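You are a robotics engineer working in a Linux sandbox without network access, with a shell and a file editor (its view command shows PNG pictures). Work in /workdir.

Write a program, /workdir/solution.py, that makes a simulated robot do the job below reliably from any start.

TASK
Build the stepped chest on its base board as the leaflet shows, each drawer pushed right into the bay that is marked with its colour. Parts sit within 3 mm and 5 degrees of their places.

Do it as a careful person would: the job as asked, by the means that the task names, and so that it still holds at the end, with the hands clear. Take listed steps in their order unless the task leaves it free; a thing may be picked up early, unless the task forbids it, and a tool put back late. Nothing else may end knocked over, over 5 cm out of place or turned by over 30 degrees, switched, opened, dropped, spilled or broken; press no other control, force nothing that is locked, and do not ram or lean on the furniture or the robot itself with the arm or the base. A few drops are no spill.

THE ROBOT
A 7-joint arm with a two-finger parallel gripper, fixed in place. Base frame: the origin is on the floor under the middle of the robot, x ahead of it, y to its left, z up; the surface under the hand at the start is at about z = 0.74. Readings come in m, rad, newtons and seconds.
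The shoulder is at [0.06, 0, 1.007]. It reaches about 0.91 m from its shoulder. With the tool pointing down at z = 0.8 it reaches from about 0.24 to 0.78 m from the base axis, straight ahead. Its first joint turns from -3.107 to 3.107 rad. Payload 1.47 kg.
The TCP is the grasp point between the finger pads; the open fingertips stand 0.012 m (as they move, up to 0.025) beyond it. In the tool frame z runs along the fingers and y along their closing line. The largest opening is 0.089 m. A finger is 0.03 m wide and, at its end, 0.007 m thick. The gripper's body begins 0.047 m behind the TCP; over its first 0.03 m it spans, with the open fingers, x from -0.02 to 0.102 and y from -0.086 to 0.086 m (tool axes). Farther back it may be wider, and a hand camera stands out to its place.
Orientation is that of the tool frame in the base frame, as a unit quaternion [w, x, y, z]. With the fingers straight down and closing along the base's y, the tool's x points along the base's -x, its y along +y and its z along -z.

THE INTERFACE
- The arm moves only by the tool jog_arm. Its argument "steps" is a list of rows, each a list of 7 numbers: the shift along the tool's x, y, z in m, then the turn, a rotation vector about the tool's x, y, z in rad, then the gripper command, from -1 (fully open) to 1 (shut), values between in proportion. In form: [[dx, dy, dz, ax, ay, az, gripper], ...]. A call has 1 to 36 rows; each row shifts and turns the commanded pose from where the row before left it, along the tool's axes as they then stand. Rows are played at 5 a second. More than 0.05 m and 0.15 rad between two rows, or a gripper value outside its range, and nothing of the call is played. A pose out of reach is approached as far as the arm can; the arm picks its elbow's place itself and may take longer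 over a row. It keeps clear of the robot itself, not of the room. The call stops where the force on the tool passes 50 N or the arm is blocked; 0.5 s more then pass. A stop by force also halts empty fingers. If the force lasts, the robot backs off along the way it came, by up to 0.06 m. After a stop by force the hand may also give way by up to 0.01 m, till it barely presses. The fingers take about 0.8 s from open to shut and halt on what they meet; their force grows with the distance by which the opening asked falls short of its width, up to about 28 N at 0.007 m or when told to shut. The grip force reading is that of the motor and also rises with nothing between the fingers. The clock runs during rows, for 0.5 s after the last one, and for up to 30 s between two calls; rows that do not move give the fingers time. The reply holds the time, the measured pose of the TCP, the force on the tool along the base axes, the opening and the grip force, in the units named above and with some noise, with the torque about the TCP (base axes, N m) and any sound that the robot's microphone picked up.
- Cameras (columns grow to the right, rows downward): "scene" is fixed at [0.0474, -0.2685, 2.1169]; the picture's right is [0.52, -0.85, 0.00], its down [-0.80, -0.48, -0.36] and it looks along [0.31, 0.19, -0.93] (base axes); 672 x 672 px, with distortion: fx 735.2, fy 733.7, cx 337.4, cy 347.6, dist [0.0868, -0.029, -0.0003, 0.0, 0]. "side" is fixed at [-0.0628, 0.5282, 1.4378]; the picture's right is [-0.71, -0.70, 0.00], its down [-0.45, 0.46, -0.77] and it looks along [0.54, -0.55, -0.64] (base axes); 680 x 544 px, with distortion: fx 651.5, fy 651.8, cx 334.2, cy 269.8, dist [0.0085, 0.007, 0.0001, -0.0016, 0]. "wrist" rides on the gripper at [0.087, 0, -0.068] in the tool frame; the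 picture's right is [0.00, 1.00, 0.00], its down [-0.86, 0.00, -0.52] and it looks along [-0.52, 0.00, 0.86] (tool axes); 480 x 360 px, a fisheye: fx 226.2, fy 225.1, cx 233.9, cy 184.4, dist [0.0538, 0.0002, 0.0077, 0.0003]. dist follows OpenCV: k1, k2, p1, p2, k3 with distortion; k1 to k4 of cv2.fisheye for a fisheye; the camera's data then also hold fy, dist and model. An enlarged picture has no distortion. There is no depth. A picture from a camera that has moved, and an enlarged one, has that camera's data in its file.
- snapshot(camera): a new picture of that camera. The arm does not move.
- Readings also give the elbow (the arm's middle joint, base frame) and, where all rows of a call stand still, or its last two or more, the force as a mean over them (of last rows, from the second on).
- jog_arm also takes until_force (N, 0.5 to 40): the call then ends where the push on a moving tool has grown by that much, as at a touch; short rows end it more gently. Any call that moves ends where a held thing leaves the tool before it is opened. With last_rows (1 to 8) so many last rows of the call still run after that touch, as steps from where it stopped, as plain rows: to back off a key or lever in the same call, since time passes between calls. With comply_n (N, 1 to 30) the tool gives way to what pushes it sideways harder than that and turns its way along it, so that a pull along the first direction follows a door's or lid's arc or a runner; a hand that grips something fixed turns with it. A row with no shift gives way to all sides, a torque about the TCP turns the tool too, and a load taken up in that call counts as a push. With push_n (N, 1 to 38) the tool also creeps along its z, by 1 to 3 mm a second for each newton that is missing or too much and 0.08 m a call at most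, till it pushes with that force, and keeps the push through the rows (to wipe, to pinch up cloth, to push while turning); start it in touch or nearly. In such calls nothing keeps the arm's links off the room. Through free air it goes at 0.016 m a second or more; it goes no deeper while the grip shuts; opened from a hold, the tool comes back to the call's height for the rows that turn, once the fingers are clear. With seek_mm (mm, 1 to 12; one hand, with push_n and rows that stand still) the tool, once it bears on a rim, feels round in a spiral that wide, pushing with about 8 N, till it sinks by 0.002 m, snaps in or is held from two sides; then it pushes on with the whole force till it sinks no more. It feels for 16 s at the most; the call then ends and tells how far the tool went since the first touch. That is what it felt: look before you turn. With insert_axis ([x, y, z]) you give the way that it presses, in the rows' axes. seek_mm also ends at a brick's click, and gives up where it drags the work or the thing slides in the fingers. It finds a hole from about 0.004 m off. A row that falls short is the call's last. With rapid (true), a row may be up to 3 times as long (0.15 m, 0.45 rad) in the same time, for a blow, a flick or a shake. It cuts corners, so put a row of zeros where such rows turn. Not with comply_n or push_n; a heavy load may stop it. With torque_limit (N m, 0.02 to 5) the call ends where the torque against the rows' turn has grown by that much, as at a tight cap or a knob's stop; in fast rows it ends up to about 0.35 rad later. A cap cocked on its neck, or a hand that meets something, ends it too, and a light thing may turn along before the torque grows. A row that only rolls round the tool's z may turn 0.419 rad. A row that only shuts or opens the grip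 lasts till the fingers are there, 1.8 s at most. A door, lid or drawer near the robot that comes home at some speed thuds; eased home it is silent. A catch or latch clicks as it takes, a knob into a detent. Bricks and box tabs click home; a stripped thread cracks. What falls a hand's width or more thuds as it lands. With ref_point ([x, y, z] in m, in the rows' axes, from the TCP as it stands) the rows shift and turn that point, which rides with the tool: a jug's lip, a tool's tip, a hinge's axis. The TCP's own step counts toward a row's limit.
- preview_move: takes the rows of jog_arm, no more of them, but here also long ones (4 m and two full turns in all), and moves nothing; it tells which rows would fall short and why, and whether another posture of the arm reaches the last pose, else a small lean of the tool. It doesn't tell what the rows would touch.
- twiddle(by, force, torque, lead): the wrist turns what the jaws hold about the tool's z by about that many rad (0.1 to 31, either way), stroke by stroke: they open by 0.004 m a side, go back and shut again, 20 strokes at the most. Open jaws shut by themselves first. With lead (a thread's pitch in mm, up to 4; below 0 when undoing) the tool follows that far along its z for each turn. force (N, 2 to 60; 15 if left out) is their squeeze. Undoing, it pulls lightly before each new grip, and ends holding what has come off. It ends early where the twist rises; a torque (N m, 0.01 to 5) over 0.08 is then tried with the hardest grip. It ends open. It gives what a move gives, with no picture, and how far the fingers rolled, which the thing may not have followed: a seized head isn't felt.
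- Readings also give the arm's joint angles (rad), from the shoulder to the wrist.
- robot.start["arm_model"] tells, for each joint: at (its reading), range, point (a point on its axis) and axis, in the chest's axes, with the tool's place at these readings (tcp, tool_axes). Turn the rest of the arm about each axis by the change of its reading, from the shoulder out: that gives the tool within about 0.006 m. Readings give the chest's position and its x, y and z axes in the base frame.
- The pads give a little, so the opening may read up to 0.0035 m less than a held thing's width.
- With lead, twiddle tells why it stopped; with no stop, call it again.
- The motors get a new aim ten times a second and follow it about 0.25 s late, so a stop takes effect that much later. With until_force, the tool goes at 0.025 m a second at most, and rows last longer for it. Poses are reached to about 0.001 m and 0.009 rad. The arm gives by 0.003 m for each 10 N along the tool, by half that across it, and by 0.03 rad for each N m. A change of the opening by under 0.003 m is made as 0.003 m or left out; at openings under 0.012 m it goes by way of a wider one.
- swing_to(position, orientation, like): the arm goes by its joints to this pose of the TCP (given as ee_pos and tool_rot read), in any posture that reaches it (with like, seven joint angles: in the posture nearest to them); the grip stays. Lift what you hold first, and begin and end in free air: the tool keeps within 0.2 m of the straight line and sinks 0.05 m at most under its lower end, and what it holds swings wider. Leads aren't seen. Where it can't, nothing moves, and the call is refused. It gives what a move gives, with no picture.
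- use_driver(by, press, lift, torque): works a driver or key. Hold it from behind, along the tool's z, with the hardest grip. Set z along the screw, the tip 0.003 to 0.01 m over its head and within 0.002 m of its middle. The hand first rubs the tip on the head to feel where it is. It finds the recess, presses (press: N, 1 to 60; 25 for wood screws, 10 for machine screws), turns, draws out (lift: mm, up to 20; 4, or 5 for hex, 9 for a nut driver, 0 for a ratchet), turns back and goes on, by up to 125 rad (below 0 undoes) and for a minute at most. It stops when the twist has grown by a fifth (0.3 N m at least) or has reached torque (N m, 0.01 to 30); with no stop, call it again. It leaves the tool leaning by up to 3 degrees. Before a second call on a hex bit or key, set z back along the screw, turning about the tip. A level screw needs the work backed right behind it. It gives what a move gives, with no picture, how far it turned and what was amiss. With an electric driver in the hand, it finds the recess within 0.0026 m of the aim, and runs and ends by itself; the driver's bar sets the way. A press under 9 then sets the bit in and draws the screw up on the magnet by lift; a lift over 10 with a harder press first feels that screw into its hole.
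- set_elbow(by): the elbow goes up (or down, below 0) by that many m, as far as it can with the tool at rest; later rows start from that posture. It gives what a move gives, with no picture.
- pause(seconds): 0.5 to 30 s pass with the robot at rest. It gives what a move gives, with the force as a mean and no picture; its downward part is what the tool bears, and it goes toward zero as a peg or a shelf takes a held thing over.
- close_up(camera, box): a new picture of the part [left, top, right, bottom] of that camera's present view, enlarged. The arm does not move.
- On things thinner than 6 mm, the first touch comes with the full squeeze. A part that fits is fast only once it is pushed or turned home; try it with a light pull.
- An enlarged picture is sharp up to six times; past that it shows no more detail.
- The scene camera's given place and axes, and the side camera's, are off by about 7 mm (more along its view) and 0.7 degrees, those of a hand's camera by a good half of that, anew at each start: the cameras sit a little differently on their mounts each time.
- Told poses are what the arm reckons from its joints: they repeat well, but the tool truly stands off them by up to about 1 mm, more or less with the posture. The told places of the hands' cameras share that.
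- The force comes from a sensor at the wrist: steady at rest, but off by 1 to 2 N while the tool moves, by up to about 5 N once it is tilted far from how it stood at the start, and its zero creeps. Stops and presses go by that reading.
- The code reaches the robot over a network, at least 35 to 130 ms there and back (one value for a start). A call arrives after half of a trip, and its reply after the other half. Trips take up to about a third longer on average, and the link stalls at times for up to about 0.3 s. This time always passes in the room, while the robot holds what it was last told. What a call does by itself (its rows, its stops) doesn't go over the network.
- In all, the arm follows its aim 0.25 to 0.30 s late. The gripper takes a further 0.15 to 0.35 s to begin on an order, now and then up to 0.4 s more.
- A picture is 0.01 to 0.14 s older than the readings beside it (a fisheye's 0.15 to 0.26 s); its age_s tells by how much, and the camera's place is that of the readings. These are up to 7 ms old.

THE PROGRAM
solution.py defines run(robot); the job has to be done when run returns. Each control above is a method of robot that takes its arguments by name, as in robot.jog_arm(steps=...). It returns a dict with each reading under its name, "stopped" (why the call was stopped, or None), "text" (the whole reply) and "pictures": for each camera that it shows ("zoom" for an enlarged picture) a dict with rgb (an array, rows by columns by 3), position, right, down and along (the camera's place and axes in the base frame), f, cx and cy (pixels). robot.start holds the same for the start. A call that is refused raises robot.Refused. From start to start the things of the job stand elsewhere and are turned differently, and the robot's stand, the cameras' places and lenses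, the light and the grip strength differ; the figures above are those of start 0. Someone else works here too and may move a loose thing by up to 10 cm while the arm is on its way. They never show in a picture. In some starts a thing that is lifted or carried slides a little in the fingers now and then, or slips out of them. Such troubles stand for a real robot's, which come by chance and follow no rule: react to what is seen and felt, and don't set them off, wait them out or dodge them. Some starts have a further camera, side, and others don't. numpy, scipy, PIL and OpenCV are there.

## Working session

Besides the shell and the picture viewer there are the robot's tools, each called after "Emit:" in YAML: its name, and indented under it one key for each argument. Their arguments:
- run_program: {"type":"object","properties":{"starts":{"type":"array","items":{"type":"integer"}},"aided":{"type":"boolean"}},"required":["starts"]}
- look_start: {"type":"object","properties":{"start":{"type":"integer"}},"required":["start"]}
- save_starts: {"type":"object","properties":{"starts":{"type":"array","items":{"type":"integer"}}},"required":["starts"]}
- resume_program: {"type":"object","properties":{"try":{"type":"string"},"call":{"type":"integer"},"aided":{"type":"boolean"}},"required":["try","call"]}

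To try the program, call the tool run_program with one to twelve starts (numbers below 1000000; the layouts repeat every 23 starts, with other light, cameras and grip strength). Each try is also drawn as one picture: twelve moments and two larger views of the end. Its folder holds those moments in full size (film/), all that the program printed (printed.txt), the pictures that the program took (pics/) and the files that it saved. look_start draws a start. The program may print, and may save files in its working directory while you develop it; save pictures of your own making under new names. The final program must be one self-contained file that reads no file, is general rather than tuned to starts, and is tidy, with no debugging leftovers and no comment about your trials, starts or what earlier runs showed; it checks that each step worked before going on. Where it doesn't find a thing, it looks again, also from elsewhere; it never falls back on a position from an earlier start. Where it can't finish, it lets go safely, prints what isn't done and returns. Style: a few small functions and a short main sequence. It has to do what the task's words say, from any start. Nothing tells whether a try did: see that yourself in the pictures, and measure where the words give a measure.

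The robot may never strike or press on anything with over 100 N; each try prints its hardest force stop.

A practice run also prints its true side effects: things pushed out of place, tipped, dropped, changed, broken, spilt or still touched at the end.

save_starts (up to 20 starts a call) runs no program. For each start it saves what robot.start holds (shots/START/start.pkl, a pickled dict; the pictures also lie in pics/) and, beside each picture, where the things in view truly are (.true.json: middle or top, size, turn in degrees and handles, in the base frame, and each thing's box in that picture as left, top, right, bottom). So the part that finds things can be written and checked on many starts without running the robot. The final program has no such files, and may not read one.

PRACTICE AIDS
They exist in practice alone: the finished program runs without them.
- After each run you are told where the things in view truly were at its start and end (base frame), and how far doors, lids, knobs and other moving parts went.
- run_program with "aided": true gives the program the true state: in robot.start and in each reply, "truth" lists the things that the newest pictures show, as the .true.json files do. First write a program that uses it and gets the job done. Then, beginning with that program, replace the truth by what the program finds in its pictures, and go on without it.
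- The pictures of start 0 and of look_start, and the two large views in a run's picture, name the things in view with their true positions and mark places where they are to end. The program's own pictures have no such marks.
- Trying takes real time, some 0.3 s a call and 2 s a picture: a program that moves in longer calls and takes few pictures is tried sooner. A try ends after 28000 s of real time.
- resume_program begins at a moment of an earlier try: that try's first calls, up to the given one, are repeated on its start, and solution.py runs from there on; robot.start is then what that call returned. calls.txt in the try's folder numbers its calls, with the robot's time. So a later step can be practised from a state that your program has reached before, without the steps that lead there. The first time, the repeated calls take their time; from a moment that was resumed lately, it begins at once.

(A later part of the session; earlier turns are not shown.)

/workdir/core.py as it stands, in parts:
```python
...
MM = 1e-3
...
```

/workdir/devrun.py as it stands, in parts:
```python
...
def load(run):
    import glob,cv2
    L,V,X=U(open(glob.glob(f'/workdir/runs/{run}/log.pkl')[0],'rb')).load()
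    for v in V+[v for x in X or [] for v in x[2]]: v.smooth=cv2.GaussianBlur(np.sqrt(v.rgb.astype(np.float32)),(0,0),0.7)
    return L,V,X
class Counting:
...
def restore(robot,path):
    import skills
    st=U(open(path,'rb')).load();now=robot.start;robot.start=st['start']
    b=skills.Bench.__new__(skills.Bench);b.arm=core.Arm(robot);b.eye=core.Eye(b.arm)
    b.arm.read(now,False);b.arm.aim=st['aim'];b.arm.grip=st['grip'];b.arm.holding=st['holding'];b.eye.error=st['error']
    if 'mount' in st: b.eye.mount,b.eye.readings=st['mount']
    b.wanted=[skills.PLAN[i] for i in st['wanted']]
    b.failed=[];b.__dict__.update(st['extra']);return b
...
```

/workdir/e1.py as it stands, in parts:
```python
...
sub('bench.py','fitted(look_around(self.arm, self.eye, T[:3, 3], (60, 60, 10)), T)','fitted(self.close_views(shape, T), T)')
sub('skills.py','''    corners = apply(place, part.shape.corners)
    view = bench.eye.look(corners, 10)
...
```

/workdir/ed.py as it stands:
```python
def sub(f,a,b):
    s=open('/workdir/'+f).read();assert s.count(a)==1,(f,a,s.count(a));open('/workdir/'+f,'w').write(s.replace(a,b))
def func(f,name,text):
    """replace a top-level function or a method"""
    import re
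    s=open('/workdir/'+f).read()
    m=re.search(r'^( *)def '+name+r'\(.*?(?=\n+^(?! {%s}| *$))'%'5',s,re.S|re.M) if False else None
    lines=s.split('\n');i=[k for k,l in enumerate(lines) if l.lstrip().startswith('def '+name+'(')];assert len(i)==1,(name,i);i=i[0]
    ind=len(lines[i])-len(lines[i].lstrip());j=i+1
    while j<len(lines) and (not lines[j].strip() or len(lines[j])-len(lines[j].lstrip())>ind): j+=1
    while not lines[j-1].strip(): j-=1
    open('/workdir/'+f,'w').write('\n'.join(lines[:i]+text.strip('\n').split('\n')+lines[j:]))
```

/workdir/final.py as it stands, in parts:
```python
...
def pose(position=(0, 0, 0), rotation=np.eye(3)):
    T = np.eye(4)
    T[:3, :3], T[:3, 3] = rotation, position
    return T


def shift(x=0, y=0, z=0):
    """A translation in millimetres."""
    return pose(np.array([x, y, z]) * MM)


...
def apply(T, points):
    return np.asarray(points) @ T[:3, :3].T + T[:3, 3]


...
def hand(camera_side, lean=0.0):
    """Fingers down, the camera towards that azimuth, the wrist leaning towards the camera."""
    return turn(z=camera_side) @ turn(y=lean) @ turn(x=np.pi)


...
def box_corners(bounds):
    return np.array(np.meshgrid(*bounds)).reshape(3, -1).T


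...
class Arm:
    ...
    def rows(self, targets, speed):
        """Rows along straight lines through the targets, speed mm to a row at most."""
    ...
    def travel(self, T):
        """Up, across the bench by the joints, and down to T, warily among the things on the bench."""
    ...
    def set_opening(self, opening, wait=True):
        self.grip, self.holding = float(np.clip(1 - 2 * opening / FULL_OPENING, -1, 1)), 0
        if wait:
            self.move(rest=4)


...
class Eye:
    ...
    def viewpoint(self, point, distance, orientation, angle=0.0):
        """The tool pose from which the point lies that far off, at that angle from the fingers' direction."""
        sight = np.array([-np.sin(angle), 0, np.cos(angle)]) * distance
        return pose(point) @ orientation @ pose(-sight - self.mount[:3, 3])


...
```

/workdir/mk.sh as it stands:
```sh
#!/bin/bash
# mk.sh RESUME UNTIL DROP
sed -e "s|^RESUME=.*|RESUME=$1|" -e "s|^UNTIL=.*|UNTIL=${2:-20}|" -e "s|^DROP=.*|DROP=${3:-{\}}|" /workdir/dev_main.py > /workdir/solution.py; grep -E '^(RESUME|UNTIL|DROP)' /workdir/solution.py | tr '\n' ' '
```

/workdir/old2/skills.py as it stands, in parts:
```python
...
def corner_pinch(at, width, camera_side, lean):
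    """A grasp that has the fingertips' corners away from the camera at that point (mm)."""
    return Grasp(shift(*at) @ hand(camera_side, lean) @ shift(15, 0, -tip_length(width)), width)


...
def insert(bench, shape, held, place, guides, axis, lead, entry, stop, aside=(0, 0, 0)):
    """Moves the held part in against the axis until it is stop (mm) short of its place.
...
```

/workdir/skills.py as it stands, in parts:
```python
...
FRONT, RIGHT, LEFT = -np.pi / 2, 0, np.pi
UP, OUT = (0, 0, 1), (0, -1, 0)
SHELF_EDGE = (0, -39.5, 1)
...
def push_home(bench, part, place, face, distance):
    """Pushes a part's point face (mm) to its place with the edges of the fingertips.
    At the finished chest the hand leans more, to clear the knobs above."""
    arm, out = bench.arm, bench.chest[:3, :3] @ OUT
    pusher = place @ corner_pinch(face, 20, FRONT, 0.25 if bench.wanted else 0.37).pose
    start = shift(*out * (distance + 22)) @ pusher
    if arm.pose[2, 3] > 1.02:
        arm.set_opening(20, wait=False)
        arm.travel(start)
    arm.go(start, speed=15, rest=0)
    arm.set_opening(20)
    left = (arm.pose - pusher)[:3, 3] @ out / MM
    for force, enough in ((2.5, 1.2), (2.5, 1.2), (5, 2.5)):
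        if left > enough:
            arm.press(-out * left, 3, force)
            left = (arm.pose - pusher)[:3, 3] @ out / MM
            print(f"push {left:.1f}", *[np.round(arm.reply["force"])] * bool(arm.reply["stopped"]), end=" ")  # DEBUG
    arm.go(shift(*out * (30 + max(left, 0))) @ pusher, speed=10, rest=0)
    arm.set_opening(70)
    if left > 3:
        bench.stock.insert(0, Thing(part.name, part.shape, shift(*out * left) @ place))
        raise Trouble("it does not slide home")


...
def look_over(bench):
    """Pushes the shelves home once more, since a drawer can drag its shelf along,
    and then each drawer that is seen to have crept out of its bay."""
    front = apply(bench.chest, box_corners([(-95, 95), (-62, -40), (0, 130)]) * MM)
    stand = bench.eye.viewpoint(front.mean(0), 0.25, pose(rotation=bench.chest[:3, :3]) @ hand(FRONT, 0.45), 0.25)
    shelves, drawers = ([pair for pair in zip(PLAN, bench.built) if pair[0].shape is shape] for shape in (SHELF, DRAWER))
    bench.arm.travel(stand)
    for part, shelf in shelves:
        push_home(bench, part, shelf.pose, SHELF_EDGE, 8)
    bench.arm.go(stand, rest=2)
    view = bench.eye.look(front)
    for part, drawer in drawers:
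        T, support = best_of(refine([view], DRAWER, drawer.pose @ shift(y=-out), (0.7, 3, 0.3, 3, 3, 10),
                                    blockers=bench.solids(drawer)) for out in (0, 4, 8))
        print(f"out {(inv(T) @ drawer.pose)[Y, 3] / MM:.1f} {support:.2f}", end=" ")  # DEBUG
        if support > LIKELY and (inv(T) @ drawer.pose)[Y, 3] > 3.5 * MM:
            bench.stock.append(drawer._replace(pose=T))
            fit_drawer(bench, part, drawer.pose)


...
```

```bash
cd /workdir; grep -n "push_home" runs/049_start42/trace.txt | cut -c1-150 | head -40; python3 - <<'E'
import pickle
d=pickle.load(open('shots/0/start.pkl','rb')) if __import__('os').path.exists('shots/0/start.pkl') else None
print(d['arm_model']['range'] if d else None)
E
```

```text
245:328 jog_arm fit_shelf/push_home/dropping p[358.1 -72.2 818.2] q0.76 -0.97 -1.30 2.90 -1.32 0.83 -2.56 w60.8 F[ 0.1 -1.1  0.1]  
246:329 jog_arm fit_shelf/push_home/set_opening p[358.2 -72.3 818.2] q0.76 -0.97 -1.30 2.90 -1.32 0.83 -2.56 w19.6 F[ 0.  -0.9  0.4]  
247:330 jog_arm push_home/press/glide p[400.  -72.4 818.6] q0.98 -0.89 -1.40 2.76 -1.32 0.79 -2.50 w19.6 F[-0.1 -0.9  0.1]  
248:331 jog_arm fit_shelf/push_home/dropping p[369.9 -72.  818.9] q0.82 -0.94 -1.32 2.86 -1.32 0.81 -2.54 w19.6 F[-0.1 -0.9  0.1]  
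249:332 jog_arm fit_shelf/push_home/set_opening p[370.  -72.1 818.8] q0.82 -0.94 -1.33 2.86 -1.32 0.81 -2.54 w70.4 F[-0.1 -1.   0.1]  
272:361 jog_arm fit_shelf/push_home/dropping p[357.6 -72.6 861.3] q-0.31 -0.58 0.06 2.97 0.21 0.52 2.71 w60.8 F[ 0.  -0.9  0.2]  
273:362 jog_arm fit_shelf/push_home/set_opening p[357.8 -72.5 861.4] q-0.32 -0.57 0.07 2.96 0.21 0.52 2.71 w19.6 F[ 0.  -1.   0.1]  
274:363 jog_arm push_home/press/glide p[399.4 -72.  861.9] q-0.31 -0.39 0.10 2.84 0.22 0.46 2.74 w19.6 F[-0.1 -0.8  0.1]  
275:364 jog_arm fit_shelf/push_home/dropping p[369.1 -72.6 861.3] q-0.32 -0.52 0.08 2.93 0.23 0.50 2.71 w19.6 F[ 0.1 -1.1  0.2]  
276:365 jog_arm fit_shelf/push_home/set_opening p[369.3 -72.6 861.4] q-0.32 -0.52 0.08 2.93 0.23 0.50 2.71 w70.4 F[ 0.  -1.   0.3]  
292:387 jog_arm fit_shelf/push_home/dropping p[ 358.4 -129.3  817.8] q0.73 -1.21 -1.41 2.81 -1.42 1.05 -2.70 w60.8 F[ 0.1 -0.9  0.5]  
293:388 jog_arm fit_shelf/push_home/set_opening p[ 358.4 -129.7  817.6] q0.74 -1.21 -1.41 2.81 -1.41 1.05 -2.71 w19.6 F[-0.1 -0.9  0.3]  
294:389 jog_arm push_home/press/glide p[ 400.1 -128.9  818. ] q0.94 -1.15 -1.47 2.68 -1.42 1.02 -2.63 w19.6 F[ 0.  -0.9  0.3]  
295:390 jog_arm fit_shelf/push_home/dropping p[ 370.7 -128.7  818.5] q0.80 -1.19 -1.43 2.77 -1.41 1.04 -2.68 w19.6 F[ 0. -1.  0.]  
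296:391 jog_arm fit_shelf/push_home/set_opening p[ 370.8 -128.9  818.4] q0.80 -1.19 -1.43 2.77 -1.41 1.04 -2.68 w69.6 F[ 0. -1.  0.]  
313:414 jog_arm fit_drawer/push_home/dropping p[338.6 -72.6 807.7] q-0.73 -0.48 0.68 3.02 0.93 0.39 2.23 w55.2 F[-0.2 -0.9  0.6]  
314:415 jog_arm fit_drawer/push_home/set_opening p[338.4 -72.6 807.8] q-0.73 -0.48 0.68 3.02 0.93 0.39 2.23 w20.0 F[ 0.1 -0.8  0. ]  
315:416 jog_arm push_home/press/glide p[401.  -73.  808.1] q-0.90 -0.24 0.81 2.84 0.73 0.28 2.38 w20.0 F[ 0.1 -0.7  0.2]  
316:417 jog_arm fit_drawer/push_home/dropping p[371.8 -72.1 806.8] q-0.81 -0.34 0.74 2.92 0.84 0.33 2.29 w20.0 F[-0.1 -0.7  0.3]  
317:418 jog_arm fit_drawer/push_home/set_opening p[372.  -72.2 806.8] q-0.82 -0.33 0.74 2.92 0.84 0.33 2.29 w69.6 F[ 0.1 -0.7  0.2]  
334:441 jog_arm fit_drawer/push_home/dropping p[355.6 -72.8 836.2] q-0.49 -0.50 0.32 2.99 0.50 0.43 2.52 w55.2 F[ 0.4 -0.8  0.2]  
335:442 jog_arm fit_drawer/push_home/set_opening p[355.3 -72.7 836.1] q-0.50 -0.50 0.34 2.99 0.49 0.43 2.53 w20.0 F[ 0.3 -0.6  0.1]  
336:443 jog_arm push_home/press/glide p[401.2 -73.1 836.1] q-0.56 -0.31 0.40 2.85 0.43 0.37 2.59 w20.0 F[ 0.2 -0.8  0.1]  
337:444 jog_arm fit_drawer/push_home/dropping p[371.2 -71.9 835.9] q-0.51 -0.43 0.35 2.94 0.48 0.40 2.54 w20.0 F[ 0.2 -0.5 -0.1]  
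338:445 jog_arm fit_drawer/push_home/set_opening p[371.5 -71.9 836. ] q-0.51 -0.43 0.35 2.94 0.48 0.40 2.54 w69.6 F[ 0.2 -0.7 -0.1]  
354:467 jog_arm fit_drawer/push_home/dropping p[355.6 -72.8 880.1] q-0.21 -0.65 -0.07 2.95 0.04 0.60 2.83 w55.2 F[ 0.5 -0.8  0.1]  
355:468 jog_arm fit_drawer/push_home/set_opening p[355.5 -72.7 880. ] q-0.21 -0.65 -0.07 2.95 0.04 0.60 2.83 w20.0 F[ 0.4 -0.8  0.1]  
356:469 jog_arm push_home/press/glide p[401.2 -72.5 879.7] q-0.18 -0.44 -0.05 2.81 0.07 0.53 2.84 w20.0 F[ 0.5 -0.8  0. ]  
357:470 jog_arm fit_drawer/push_home/dropping p[371.5 -72.8 878.5] q-0.21 -0.57 -0.05 2.91 0.07 0.56 2.83 w20.0 F[ 0.6 -0.7  0.1]  
358:471 jog_arm fit_drawer/push_home/set_opening p[371.3 -72.7 878.9] q-0.21 -0.57 -0.06 2.91 0.07 0.56 2.83 w69.6 F[ 0.3 -0.7  0. ]  
375:494 jog_arm fit_drawer/push_home/dropping p[ 338.8 -129.3  806.9] q-0.74 -0.33 0.39 2.96 0.72 0.33 2.13 w55.2 F[ 0.4 -0.7 -0.3]  
376:495 jog_arm fit_drawer/push_home/set_opening p[ 338.8 -129.3  806.8] q-0.74 -0.33 0.39 2.96 0.72 0.33 2.13 w20.0 F[ 0.6 -0.8  0. ]  
377:496 jog_arm push_home/press/glide p[ 401.4 -128.8  806.9] q-0.81 -0.13 0.50 2.79 0.56 0.27 2.31 w20.0 F[ 0.3 -0.8 -0.2]  
378:497 jog_arm fit_drawer/push_home/dropping p[ 371.1 -129.2  806.9] q-0.77 -0.23 0.44 2.87 0.66 0.29 2.21 w20.0 F[ 0.4 -0.6  0.1]  
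379:498 jog_arm fit_drawer/push_home/set_opening p[ 371.4 -129.3  807. ] q-0.77 -0.22 0.44 2.87 0.65 0.29 2.21 w69.6 F[ 0.7 -0.8 -0.1]  
401:526 jog_arm fit_drawer/push_home/dropping p[ 353.4 -129.9  835.5] q-0.75 -0.41 0.37 2.90 0.57 0.46 2.25 w55.2 F[ 0.5 -0.5 -0.2]  
402:527 jog_arm fit_drawer/push_home/set_opening p[ 353.4 -129.9  835.5] q-0.75 -0.41 0.37 2.90 0.57 0.46 2.25 w20.0 F[ 0.5 -0.8 -0.3]  
403:528 jog_arm push_home/press/glide p[ 401.1 -130.   836.2] q-0.79 -0.24 0.45 2.77 0.50 0.41 2.36 w20.0 F[ 0.4 -0.8 -0.3]  
404:529 jog_arm fit_drawer/push_home/dropping p[ 371.7 -128.8  834.9] q-0.75 -0.34 0.39 2.86 0.57 0.42 2.28 w20.0 F[ 0.8 -0.7  0. ]  
405:530 jog_arm fit_drawer/push_home/set_opening p[ 371.3 -128.7  834.6] q-0.74 -0.35 0.39 2.87 0.58 0.41 2.27 w69.6 F[ 0.8 -0.6 -0.1]  
[[-3.05433, 3.05433], [-2.02458, 2.05949], [-3.05433, 3.05433], [-0.05236, 3.15905], [-3.05433, 3.05433], [-1.65806, 3.10669], [-3.05433, 3.05433]]
```

```bash
cd /workdir; ls runs/049_start42; tail -5 runs/049_start42/calls.txt | cut -c1-600; grep -n "look_over" runs/049_start39/trace.txt | cut -c1-150
```

```text
calls.txt
cp0.pkl
cp1.pkl
cp10.pkl
cp11.pkl
cp12.pkl
cp13.pkl
cp14.pkl
cp15.pkl
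cp16.pkl
cp17.pkl
cp18.pkl
cp19.pkl
cp2.pkl
cp20.pkl
cp3.pkl
cp4.pkl
cp5.pkl
cp6.pkl
cp7.pkl
cp8.pkl
cp9.pkl
cpx.pkl
dbg.txt
film
film.png
log.pkl
pics
printed.txt
solution.py
trace.txt
596 1099.3 s close_up
597 1100.8 s jog_arm
598 1105.9 s swing_to
599 1107.7 s jog_arm
600 1110.2 s jog_arm
670:874 jog_arm run/look_over/travel p[ 592.1  -72.3 1069.1] q-0.12 0.20 -0.02 1.50 0.01 1.44 -1.70 w14.1 F[ 0.9 -0.2 -0.2]  
671:875 swing_to look_over/travel/swing p[ 460.1 -130.1 1070. ] q-1.14 -0.28 0.71 1.96 0.18 1.40 2.67 w14.1 F[ 1.2 -0.3 -0.1]  
672:876 jog_arm look_over/travel/dropping p[ 459.9 -130.6  990.9] q-0.94 -0.53 0.53 2.53 0.66 0.75 2.31 w14.1 F[ 1.  -0.2  0.2]  
673:877 jog_arm look_over/push_home/dropping p[467.3 -72.8 815.2] q-0.96 -0.02 0.87 2.72 0.60 0.09 2.46 w14.1 F[ 0.9 -0.2  0.1]  
674:878 jog_arm look_over/push_home/set_opening p[467.3 -73.8 815.3] q-0.96 -0.02 0.87 2.72 0.60 0.09 2.46 w20.0 F[ 0.8 -0.3 -0.1]  
676:880 jog_arm look_over/push_home/dropping p[467.  -73.4 814.5] q-0.96 -0.02 0.87 2.72 0.60 0.08 2.46 w20.0 F[ 1.3 -0.3  0.2]  
677:881 jog_arm look_over/push_home/set_opening p[467.  -73.4 814.6] q-0.96 -0.02 0.87 2.72 0.60 0.08 2.46 w69.6 F[ 1.  -0.3  0. ]  
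678:882 jog_arm look_over/push_home/dropping p[467.4 -73.3 859. ] q-0.99 -0.25 0.89 2.68 0.75 0.33 2.38 w69.6 F[ 1.  -0.1  0.1]  
679:883 jog_arm look_over/push_home/set_opening p[467.7 -73.7 859.4] q-0.99 -0.25 0.89 2.68 0.75 0.33 2.38 w19.5 F[ 1.  -0.5  0. ]  
681:885 jog_arm look_over/push_home/dropping p[467.8 -73.7 858.7] q-0.99 -0.24 0.88 2.68 0.74 0.32 2.38 w19.5 F[ 1.  -0.2  0.2]  
682:886 jog_arm look_over/push_home/set_opening p[468.1 -73.6 858.7] q-0.99 -0.24 0.89 2.68 0.74 0.32 2.38 w70.1 F[ 0.9 -0.4  0.2]  
683:887 jog_arm look_over/push_home/dropping p[ 467.1 -130.   814.7] q-1.09 0.03 0.83 2.66 0.60 0.13 2.29 w70.1 F[ 0.9 -0.2  0.3]  
684:888 jog_arm look_over/push_home/set_opening p[ 467.  -130.1  814.7] q-1.09 0.03 0.83 2.66 0.60 0.12 2.29 w19.5 F[ 1.1 -0.1  0.2]  
686:890 jog_arm look_over/push_home/dropping p[ 467.8 -130.4  814.9] q-1.08 0.03 0.81 2.66 0.60 0.13 2.29 w19.5 F[ 1.  -0.3  0.1]  
687:891 jog_arm look_over/push_home/set_opening p[ 467.7 -130.3  814.9] q-1.07 0.03 0.81 2.66 0.60 0.13 2.30 w70.4 F[ 1.2 -0.3  0. ]  
688:892 jog_arm run/look_over/dropping p[ 460.6 -129.9  991.8] q-1.07 -0.56 0.64 2.52 0.74 0.80 2.24 w70.4 F[ 1.2 -0.3  0. ]  
```

View /workdir/runs/049_start42/film.png

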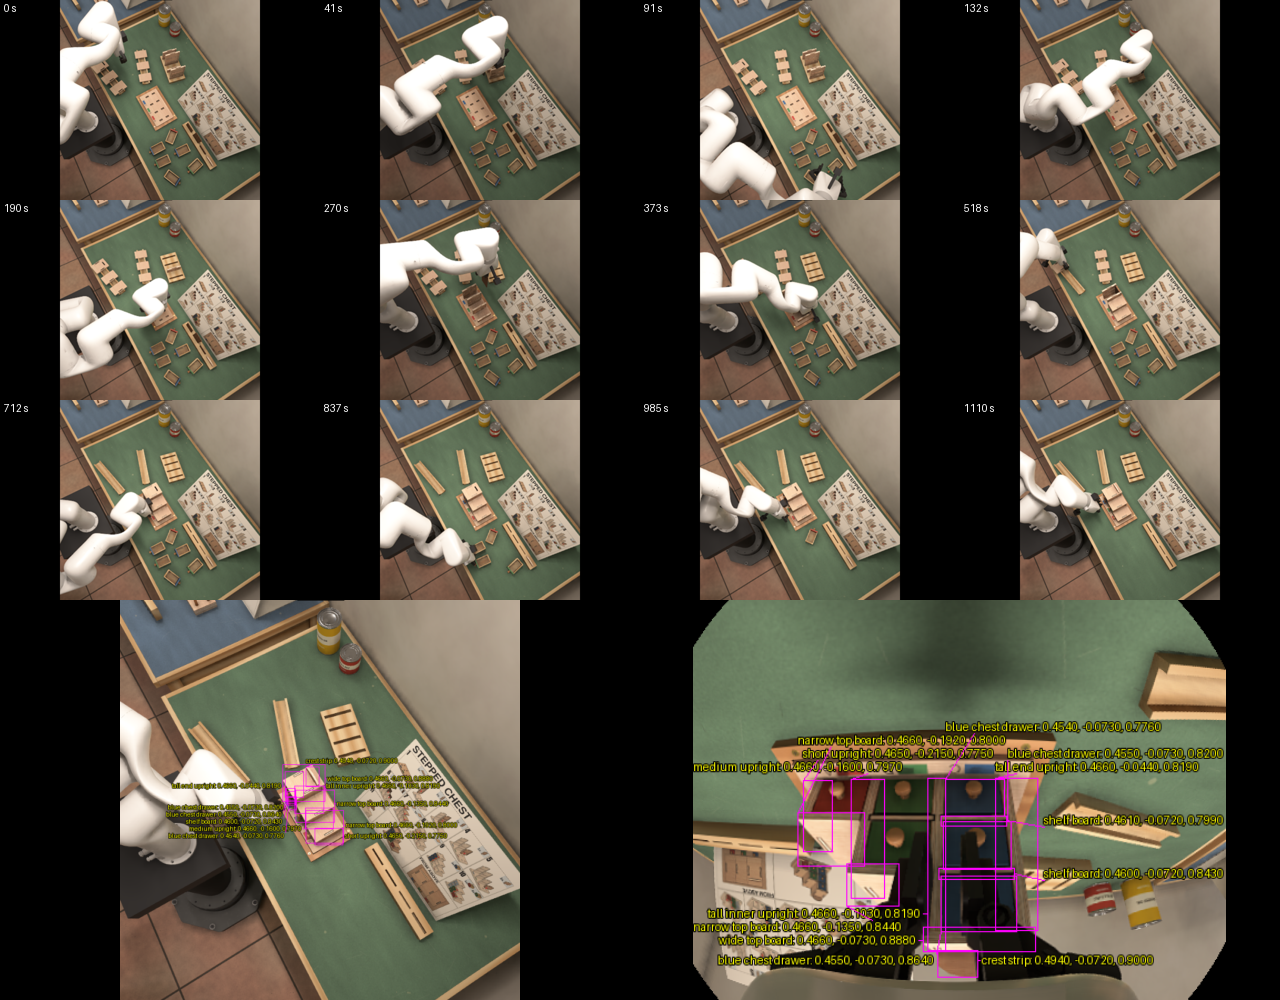

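```bash
cd /workdir; cat > solution.py <<'E'
import sys,time
sys.path.insert(0,'/workdir')
import devrun
from skills import *
def run(robot):
    robot=devrun.Counting(robot)
    bench=devrun.restore(robot,'/workdir/runs/049_start42/cp20.pkl');arm=bench.arm
    front = apply(bench.chest, box_corners([(-95, 95), (-62, -40), (0, 130)]) * MM)
    stand = bench.eye.viewpoint(front.mean(0), 0.25, pose(rotation=bench.chest[:3, :3]) @ hand(FRONT, 0.45), 0.25)
    arm.travel(stand)
    out=bench.chest[:3,:3]@OUT
    def prev(tag):
        for k in (10,11,12):
            for lean in (0.25,0.31,0.37):
                P=shift(*out*30)@bench.built[k].pose@corner_pinch(SHELF_EDGE,20,FRONT,lean).pose
                t=robot.preview_move(steps=arm.rows([P],15))['text']
                print(tag,k,lean,t[:330] if 'fall short' in t else 'ok')
    prev('stand')
    arm.travel(pose([0.42, 0, 1.1]) @ hand(0))
    for k in (10,11,12):
        P=shift(*out*30)@bench.built[k].pose@corner_pinch(SHELF_EDGE,20,FRONT,0.33).pose
        try: arm.travel(P);print('travel ok',np.round(arm.reply['joint angles'],2))
        except Trouble as e: print(e,arm.reply['text'][:400])
E
```

```text
(no output)
```

Emit:
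resume_program:
  try: "049_start42"
  call: 596

```text
start 42: the program ran to its end; ended at 1145 s after 26 calls; force stops 0; side effects: none; picture: runs/050_start42/film.png
truly, at the start (base frame, m): tall end upright middle [0.692, 0.076, 0.819], turned -103.0 degrees; tall inner upright middle [0.67, -0.023, 0.819], turned -103.0 degrees; medium upright middle [0.703, 0.123, 0.797], turned -103.0 degrees; short upright middle [0.681, 0.027, 0.775], turned -103.0 degrees; tall back panel middle [0.557, -0.413, 0.807], turned -90.0 degrees; medium back panel middle [0.558, -0.343, 0.787], turned -90.0 degrees; short back panel middle [0.557, -0.483, 0.775], turned -90.0 degrees; wide top board middle [0.282, 0.29, 0.764], turned -80.0 degrees; narrow top board middle [0.3, 0.188, 0.764], turned -80.0 degrees; narrow top board middle [0.316, 0.096, 0.764], turned -80.0 degrees; crest strip middle [0.556, -0.553, 0.77], turned -90.0 degrees; blue chest drawer middle [0.453, -0.427, 0.758], turned -96.0 degrees; shelf board middle [0.552, 0.237, 0.763], turned -109.0 degrees; blue chest drawer middle [0.336, -0.348, 0.758], turned -93.0 degrees; shelf board middle [0.524, 0.156, 0.763], turned -109.0 degrees; blue chest drawer middle [0.336, -0.525, 0.758], turned 24.0 degrees
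truly, at the end (base frame, m): tall end upright middle [0.466, -0.044, 0.819], turned -90.0 degrees; tall inner upright middle [0.466, -0.103, 0.819], turned -90.0 degrees; medium upright middle [0.466, -0.16, 0.797], turned -90.0 degrees; short upright middle [0.465, -0.215, 0.775], turned -90.0 degrees; tall back panel middle [0.503, -0.072, 0.821], turned -90.0 degrees; medium back panel middle [0.503, -0.129, 0.799], turned -90.0 degrees; short back panel middle [0.502, -0.186, 0.777], turned -91.0 degrees; wide top board middle [0.466, -0.073, 0.888], turned -90.0 degrees; narrow top board middle [0.466, -0.135, 0.844], turned -91.0 degrees; narrow top board middle [0.466, -0.192, 0.8], turned -90.0 degrees; crest strip middle [0.494, -0.072, 0.9], turned -89.0 degrees; blue chest drawer middle [0.455, -0.073, 0.82], turned -90.0 degrees; shelf board middle [0.461, -0.072, 0.799], turned -89.0 degrees; blue chest drawer middle [0.455, -0.073, 0.864], turned -90.0 degrees; shelf board middle [0.46, -0.072, 0.843], turned -90.0 degrees; blue chest drawer middle [0.454, -0.073, 0.776], turned -90.0 degrees
stand 10 0.25 would fall short: row 11 (row 11: the arm would meet the robot's body; short by 0.007 m and 0.0 rad; another posture of the arm reaches the last pose)
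stand 10 0.31 would fall short: row 10 (row 10: the arm would meet the robot's body; short by 0.006 m and 0.0 rad; another posture of the arm reaches the last pose)
stand 10 0.37 would fall short: row 9 (row 9: the arm would meet the robot's body; short by 0.007 m and 0.0 rad; another posture of the arm reaches the last pose)
stand 11 0.25 ok
stand 11 0.31 ok
stand 11 0.37 would fall short: row 9, 10 (row 9: the arm would meet the robot's body; short by 0.005 m and 0.0 rad; another posture of the arm reaches the last pose)
stand 12 0.25 ok
stand 12 0.31 would fall short: row 12 (row 12: the arm would meet the robot's body; short by 0.011 m and 0.017 rad; another posture of the arm reaches the last pose)
stand 12 0.37 would fall short: row 11 (row 11: the arm would meet the robot's body; short by 0.015 m and 0.0 rad; another posture of the arm reaches the last pose)
travel ok [-0.9 -0.5  0.9  2.9  1.2  0.4  2. ]
travel ok [-1.1 -0.9  1.   2.9  1.2  0.9  2. ]
travel ok [-1.3 -0.4  1.   2.9  1.2  0.5  1.8]
```

```bash
cd /workdir; python3 - <<'E'
from ed import *
sub('skills.py','0.25 if bench.wanted else 0.37','0.25 if bench.wanted else 0.33')
sub('skills.py','''    if arm.pose[2, 3] > 1.02:
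        arm.set_opening(20, wait=False)''','''    if np.linalg.norm((arm.pose - start)[:3, 3]) > 35 * MM:
        arm.set_opening(20, wait=False)''')
sub('skills.py','''    bench.arm.travel(stand)
    for part, shelf in shelves:
        push_home(bench, part, shelf.pose, SHELF_EDGE, 8)
    bench.arm.go(stand, rest=2)
''','''    for part, shelf in shelves:
        push_home(bench, part, shelf.pose, SHELF_EDGE, 8)
    bench.arm.travel(stand)
''')
E
./mk.sh "'049_start42/cp20'" 20
```

```text
RESUME='049_start42/cp20' UNTIL=20 DROP={} 
```

Emit:
resume_program:
  try: "049_start42"
  call: 596

```text
start 42: the program ran to its end; ended at 1190 s after 43 calls; force stops 0; side effects: none; picture: runs/051_start42/film.png
truly, at the start (base frame, m): tall end upright middle [0.692, 0.076, 0.819], turned -103.0 degrees; tall inner upright middle [0.67, -0.023, 0.819], turned -103.0 degrees; medium upright middle [0.703, 0.123, 0.797], turned -103.0 degrees; short upright middle [0.681, 0.027, 0.775], turned -103.0 degrees; tall back panel middle [0.557, -0.413, 0.807], turned -90.0 degrees; medium back panel middle [0.558, -0.343, 0.787], turned -90.0 degrees; short back panel middle [0.557, -0.483, 0.775], turned -90.0 degrees; wide top board middle [0.282, 0.29, 0.764], turned -80.0 degrees; narrow top board middle [0.3, 0.188, 0.764], turned -80.0 degrees; narrow top board middle [0.316, 0.096, 0.764], turned -80.0 degrees; crest strip middle [0.556, -0.553, 0.77], turned -90.0 degrees; blue chest drawer middle [0.453, -0.427, 0.758], turned -96.0 degrees; shelf board middle [0.552, 0.237, 0.763], turned -109.0 degrees; blue chest drawer middle [0.336, -0.348, 0.758], turned -93.0 degrees; shelf board middle [0.524, 0.156, 0.763], turned -109.0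 degrees; blue chest drawer middle [0.336, -0.525, 0.758], turned 24.0 degrees
truly, at the end (base frame, m): tall end upright middle [0.466, -0.044, 0.819], turned -90.0 degrees; tall inner upright middle [0.466, -0.103, 0.819], turned -90.0 degrees; medium upright middle [0.466, -0.16, 0.797], turned -90.0 degrees; short upright middle [0.465, -0.215, 0.775], turned -90.0 degrees; wide top board middle [0.466, -0.073, 0.888], turned -90.0 degrees; narrow top board middle [0.466, -0.135, 0.844], turned -91.0 degrees; narrow top board middle [0.466, -0.192, 0.8], turned -90.0 degrees; crest strip middle [0.494, -0.072, 0.9], turned -89.0 degrees; blue chest drawer middle [0.455, -0.073, 0.82], turned -90.0 degrees; shelf board middle [0.461, -0.072, 0.799], turned -89.0 degrees; blue chest drawer middle [0.455, -0.073, 0.864], turned -90.0 degrees; shelf board middle [0.46, -0.072, 0.843], turned -90.0 degrees; blue chest drawer middle [0.454, -0.073, 0.776], turned -90.0 degrees; green chest drawer middle [0.455, -0.129, 0.776], turned -90.0 degrees; shelf board middle [0.462, -0.13, 0.799], turned -90.0 degrees; green chest drawer middle [0.455, -0.13, 0.82], turned -90.0 degrees
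built 20 |  [] cpu 2
```

```bash
cd /workdir; cat runs/051_start42/dbg.txt; cut -c1-140 runs/051_start42/trace.txt | tail -36; sed -n '/^def look_over/,/^def finish/p' skills.py
```

```text
push 0.0 push -0.4 push 0.2 out 0.6 0.82 out 1.6 0.66 out 5.8 0.63 push -0.3 out 0.3 0.76 out 1.6 1.00 out 0.9 0.64 
cpu 2
7 jog_arm push_home/press/glide p[398.3 -72.3 816.2] q-1.01 -0.34 0.97 2.85 1.11 0.33 2.08 w20.0 F[ 0.5 -0.9 -0.3]  
8 jog_arm look_over/push_home/dropping p[367.8 -72.4 816.2] q-0.92 -0.47 0.89 2.94 1.18 0.40 2.02 w20.0 F[ 0.6 -0.8 -0.1]  
9 jog_arm look_over/push_home/set_opening p[368.1 -72.4 816.2] q-0.92 -0.47 0.89 2.94 1.18 0.40 2.02 w70.4 F[ 0.6 -1.   0. ]  
10 jog_arm look_over/push_home/travel p[ 381.2  -74.9 1070. ] q-1.18 -0.71 0.66 2.20 0.41 1.53 2.48 w20.0 F[ 1.   0.2 -0.5]  
11 swing_to push_home/travel/swing p[ 382.   -75.7 1069.9] q-1.33 -0.79 0.74 2.19 0.49 1.59 2.39 w20.0 F[ 0.7  0.1 -0.5]  
12 jog_arm push_home/travel/dropping p[371.8 -72.9 920.3] q-1.21 -0.98 0.86 2.74 0.93 1.13 2.17 w20.0 F[ 0.6 -0.8  0. ]  
13 jog_arm push_home/travel/dropping p[367.6 -70.8 860.4] q-1.16 -0.94 1.02 2.90 1.23 0.92 2.03 w20.0 F[ 0.8 -0.9 -0.1]  
14 jog_arm look_over/push_home/dropping p[368.3 -73.  860.4] q-1.15 -0.92 1.00 2.90 1.22 0.88 2.03 w20.0 F[ 0.7 -0.9  0.1]  
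15 jog_arm look_over/push_home/set_opening p[368.3 -73.  860.4] q-1.15 -0.92 1.01 2.90 1.22 0.88 2.03 w20.0 F[ 0.5 -0.9 -0.2]  
16 jog_arm push_home/press/glide p[398.7 -72.8 860. ] q-1.24 -0.81 1.10 2.81 1.23 0.82 2.04 w20.0 F[ 0.9 -1.  -0.2]  
17 jog_arm look_over/push_home/dropping p[369.1 -72.8 860.1] q-1.14 -0.90 1.00 2.90 1.22 0.86 2.03 w20.0 F[ 0.8 -1.  -0.6]  
18 jog_arm look_over/push_home/set_opening p[369.  -72.8 859.9] q-1.14 -0.90 1.00 2.90 1.22 0.86 2.03 w69.6 F[ 0.9 -1.  -0.4]  
19 jog_arm look_over/push_home/travel p[ 379.7  -76.7 1070. ] q-1.40 -0.84 0.76 2.19 0.54 1.62 2.33 w20.4 F[ 0.9 -0.3 -0.5]  
20 swing_to push_home/travel/swing p[ 368.1 -129.9 1070.3] q-1.44 -0.73 0.72 2.18 0.45 1.56 2.27 w20.4 F[ 0.8  0.1 -0.9]  
21 jog_arm push_home/travel/dropping p[ 368.7 -129.6  920. ] q-1.31 -0.79 0.81 2.69 0.79 1.03 2.10 w20.4 F[ 0.4 -0.9 -0.5]  
22 jog_arm push_home/travel/dropping p[ 369.6 -129.4  816.1] q-1.28 -0.43 1.01 2.86 1.22 0.47 1.78 w20.4 F[ 0.7 -0.9 -0.3]  
23 jog_arm look_over/push_home/dropping p[ 369.7 -129.5  816.2] q-1.28 -0.43 1.01 2.86 1.22 0.47 1.78 w20.4 F[ 0.9 -0.8 -0.5]  
24 jog_arm look_over/push_home/set_opening p[ 369.7 -129.5  816.2] q-1.28 -0.43 1.01 2.86 1.22 0.47 1.78 w20.4 F[ 0.7 -0.8 -0.2]  
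25 jog_arm push_home/press/glide p[ 398.2 -129.4  816.6] q-1.35 -0.33 1.10 2.78 1.15 0.39 1.86 w20.4 F[ 0.7 -1.  -0.3]  
26 jog_arm look_over/push_home/dropping p[ 369.1 -129.7  817.1] q-1.26 -0.43 1.00 2.86 1.21 0.47 1.79 w20.4 F[ 0.6 -1.  -0.3]  
27 jog_arm look_over/push_home/set_opening p[ 369.1 -129.4  816.9] q-1.26 -0.43 0.99 2.86 1.22 0.47 1.78 w69.6 F[ 0.7 -0.9 -0.4]  
28 jog_arm run/look_over/travel p[ 368.9 -129.  1070.8] q-1.42 -0.73 0.71 2.19 0.45 1.55 2.28 w69.6 F[ 0.9  0.1 -0.6]  
29 swing_to look_over/travel/swing p[ 363.1 -130.9 1069.9] q-1.59 -0.83 0.77 2.18 0.54 1.62 2.16 w69.6 F[ 1.   0.1 -0.8]  
30 jog_arm look_over/travel/dropping p[ 360.3 -129.2  991.4] q-1.36 -1.07 0.62 2.72 0.97 1.25 1.92 w69.6 F[ 0.7 -1.1  0.2]  
32 jog_arm fit_drawer/push_home/travel p[ 363.3 -130.2 1070.1] q-1.56 -0.82 0.76 2.18 0.53 1.61 2.17 w19.6 F[ 0.8  0.  -0.5]  
33 swing_to push_home/travel/swing p[ 381.5  -74.1 1070.2] q-1.46 -0.88 0.79 2.18 0.58 1.65 2.30 w19.6 F[ 0.6  0.  -0.5]  
34 jog_arm push_home/travel/dropping p[372.9 -72.6 920. ] q-1.26 -1.06 0.90 2.75 1.00 1.18 2.13 w19.6 F[ 0.7 -0.7 -0.2]  
35 jog_arm push_home/travel/dropping p[371.4 -72.1 877.7] q-1.22 -1.03 1.00 2.86 1.21 1.03 2.03 w19.6 F[ 0.5 -0.9 -0.1]  
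36 jog_arm fit_drawer/push_home/dropping p[371.4 -72.1 877.7] q-1.22 -1.03 1.00 2.86 1.21 1.03 2.03 w19.6 F[ 0.6 -0.9 -0.1]  
37 jog_arm fit_drawer/push_home/set_opening p[371.4 -72.1 877.7] q-1.22 -1.03 1.00 2.86 1.21 1.03 2.03 w19.6 F[ 0.5 -0.9  0. ]  
38 jog_arm push_home/press/glide p[399.9 -72.  877.3] q-1.29 -0.94 1.08 2.78 1.23 0.98 2.04 w19.6 F[ 0.8 -0.7 -0.1]  
39 jog_arm fit_drawer/push_home/dropping p[369.7 -71.3 877.7] q-1.21 -1.04 1.00 2.87 1.20 1.03 2.04 w19.6 F[ 0.9 -0.9 -0.3]  
40 jog_arm fit_drawer/push_home/set_opening p[369.6 -71.3 877.7] q-1.21 -1.04 1.00 2.87 1.20 1.03 2.04 w70.0 F[ 0.7 -1.  -0.1]  
41 jog_arm run/finish/travel p[ 381.4  -74.8 1069.6] q-1.45 -0.87 0.78 2.18 0.57 1.65 2.31 w70.0 F[ 0.9  0.  -0.5]  
42 swing_to finish/travel/swing p[ 419.9    0.2 1100. ] q-0.00 -0.39 0.00 2.05 0.00 1.49 0.00 w70.0 F[ 0.8 -0.1 -0.7]  
43 jog_arm finish/travel/dropping p[ 419.9    0.2 1099.9] q-0.00 -0.39 0.00 2.05 0.00 1.49 0.00 w70.0 F[ 1.  -0.1 -0.7]  
def look_over(bench):
    """Pushes the shelves home once more, since a drawer can drag its shelf along,
    and then each drawer that is seen to have crept out of its bay."""
    front = apply(bench.chest, box_corners([(-95, 95), (-62, -40), (0, 130)]) * MM)
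    stand = bench.eye.viewpoint(front.mean(0), 0.25, pose(rotation=bench.chest[:3, :3]) @ hand(FRONT, 0.45), 0.25)
    shelves, drawers = ([pair for pair in zip(PLAN, bench.built) if pair[0].shape is shape] for shape in (SHELF, DRAWER))
    for part, shelf in shelves:
        push_home(bench, part, shelf.pose, SHELF_EDGE, 8)
    bench.arm.travel(stand)
    view = bench.eye.look(front)
    for part, drawer in drawers:
        T, support = best_of(refine([view], DRAWER, drawer.pose @ shift(y=-out), (0.7, 3, 0.3, 3, 3, 10),
                                    blockers=bench.solids(drawer)) for out in (0, 4, 8))
        print(f"out {(inv(T) @ drawer.pose)[Y, 3] / MM:.1f} {support:.2f}", end=" ")  # DEBUG
        if support > LIKELY and (inv(T) @ drawer.pose)[Y, 3] > 3.5 * MM:
            bench.stock.append(drawer._replace(pose=T))
            fit_drawer(bench, part, drawer.pose)


def finish(bench):
```

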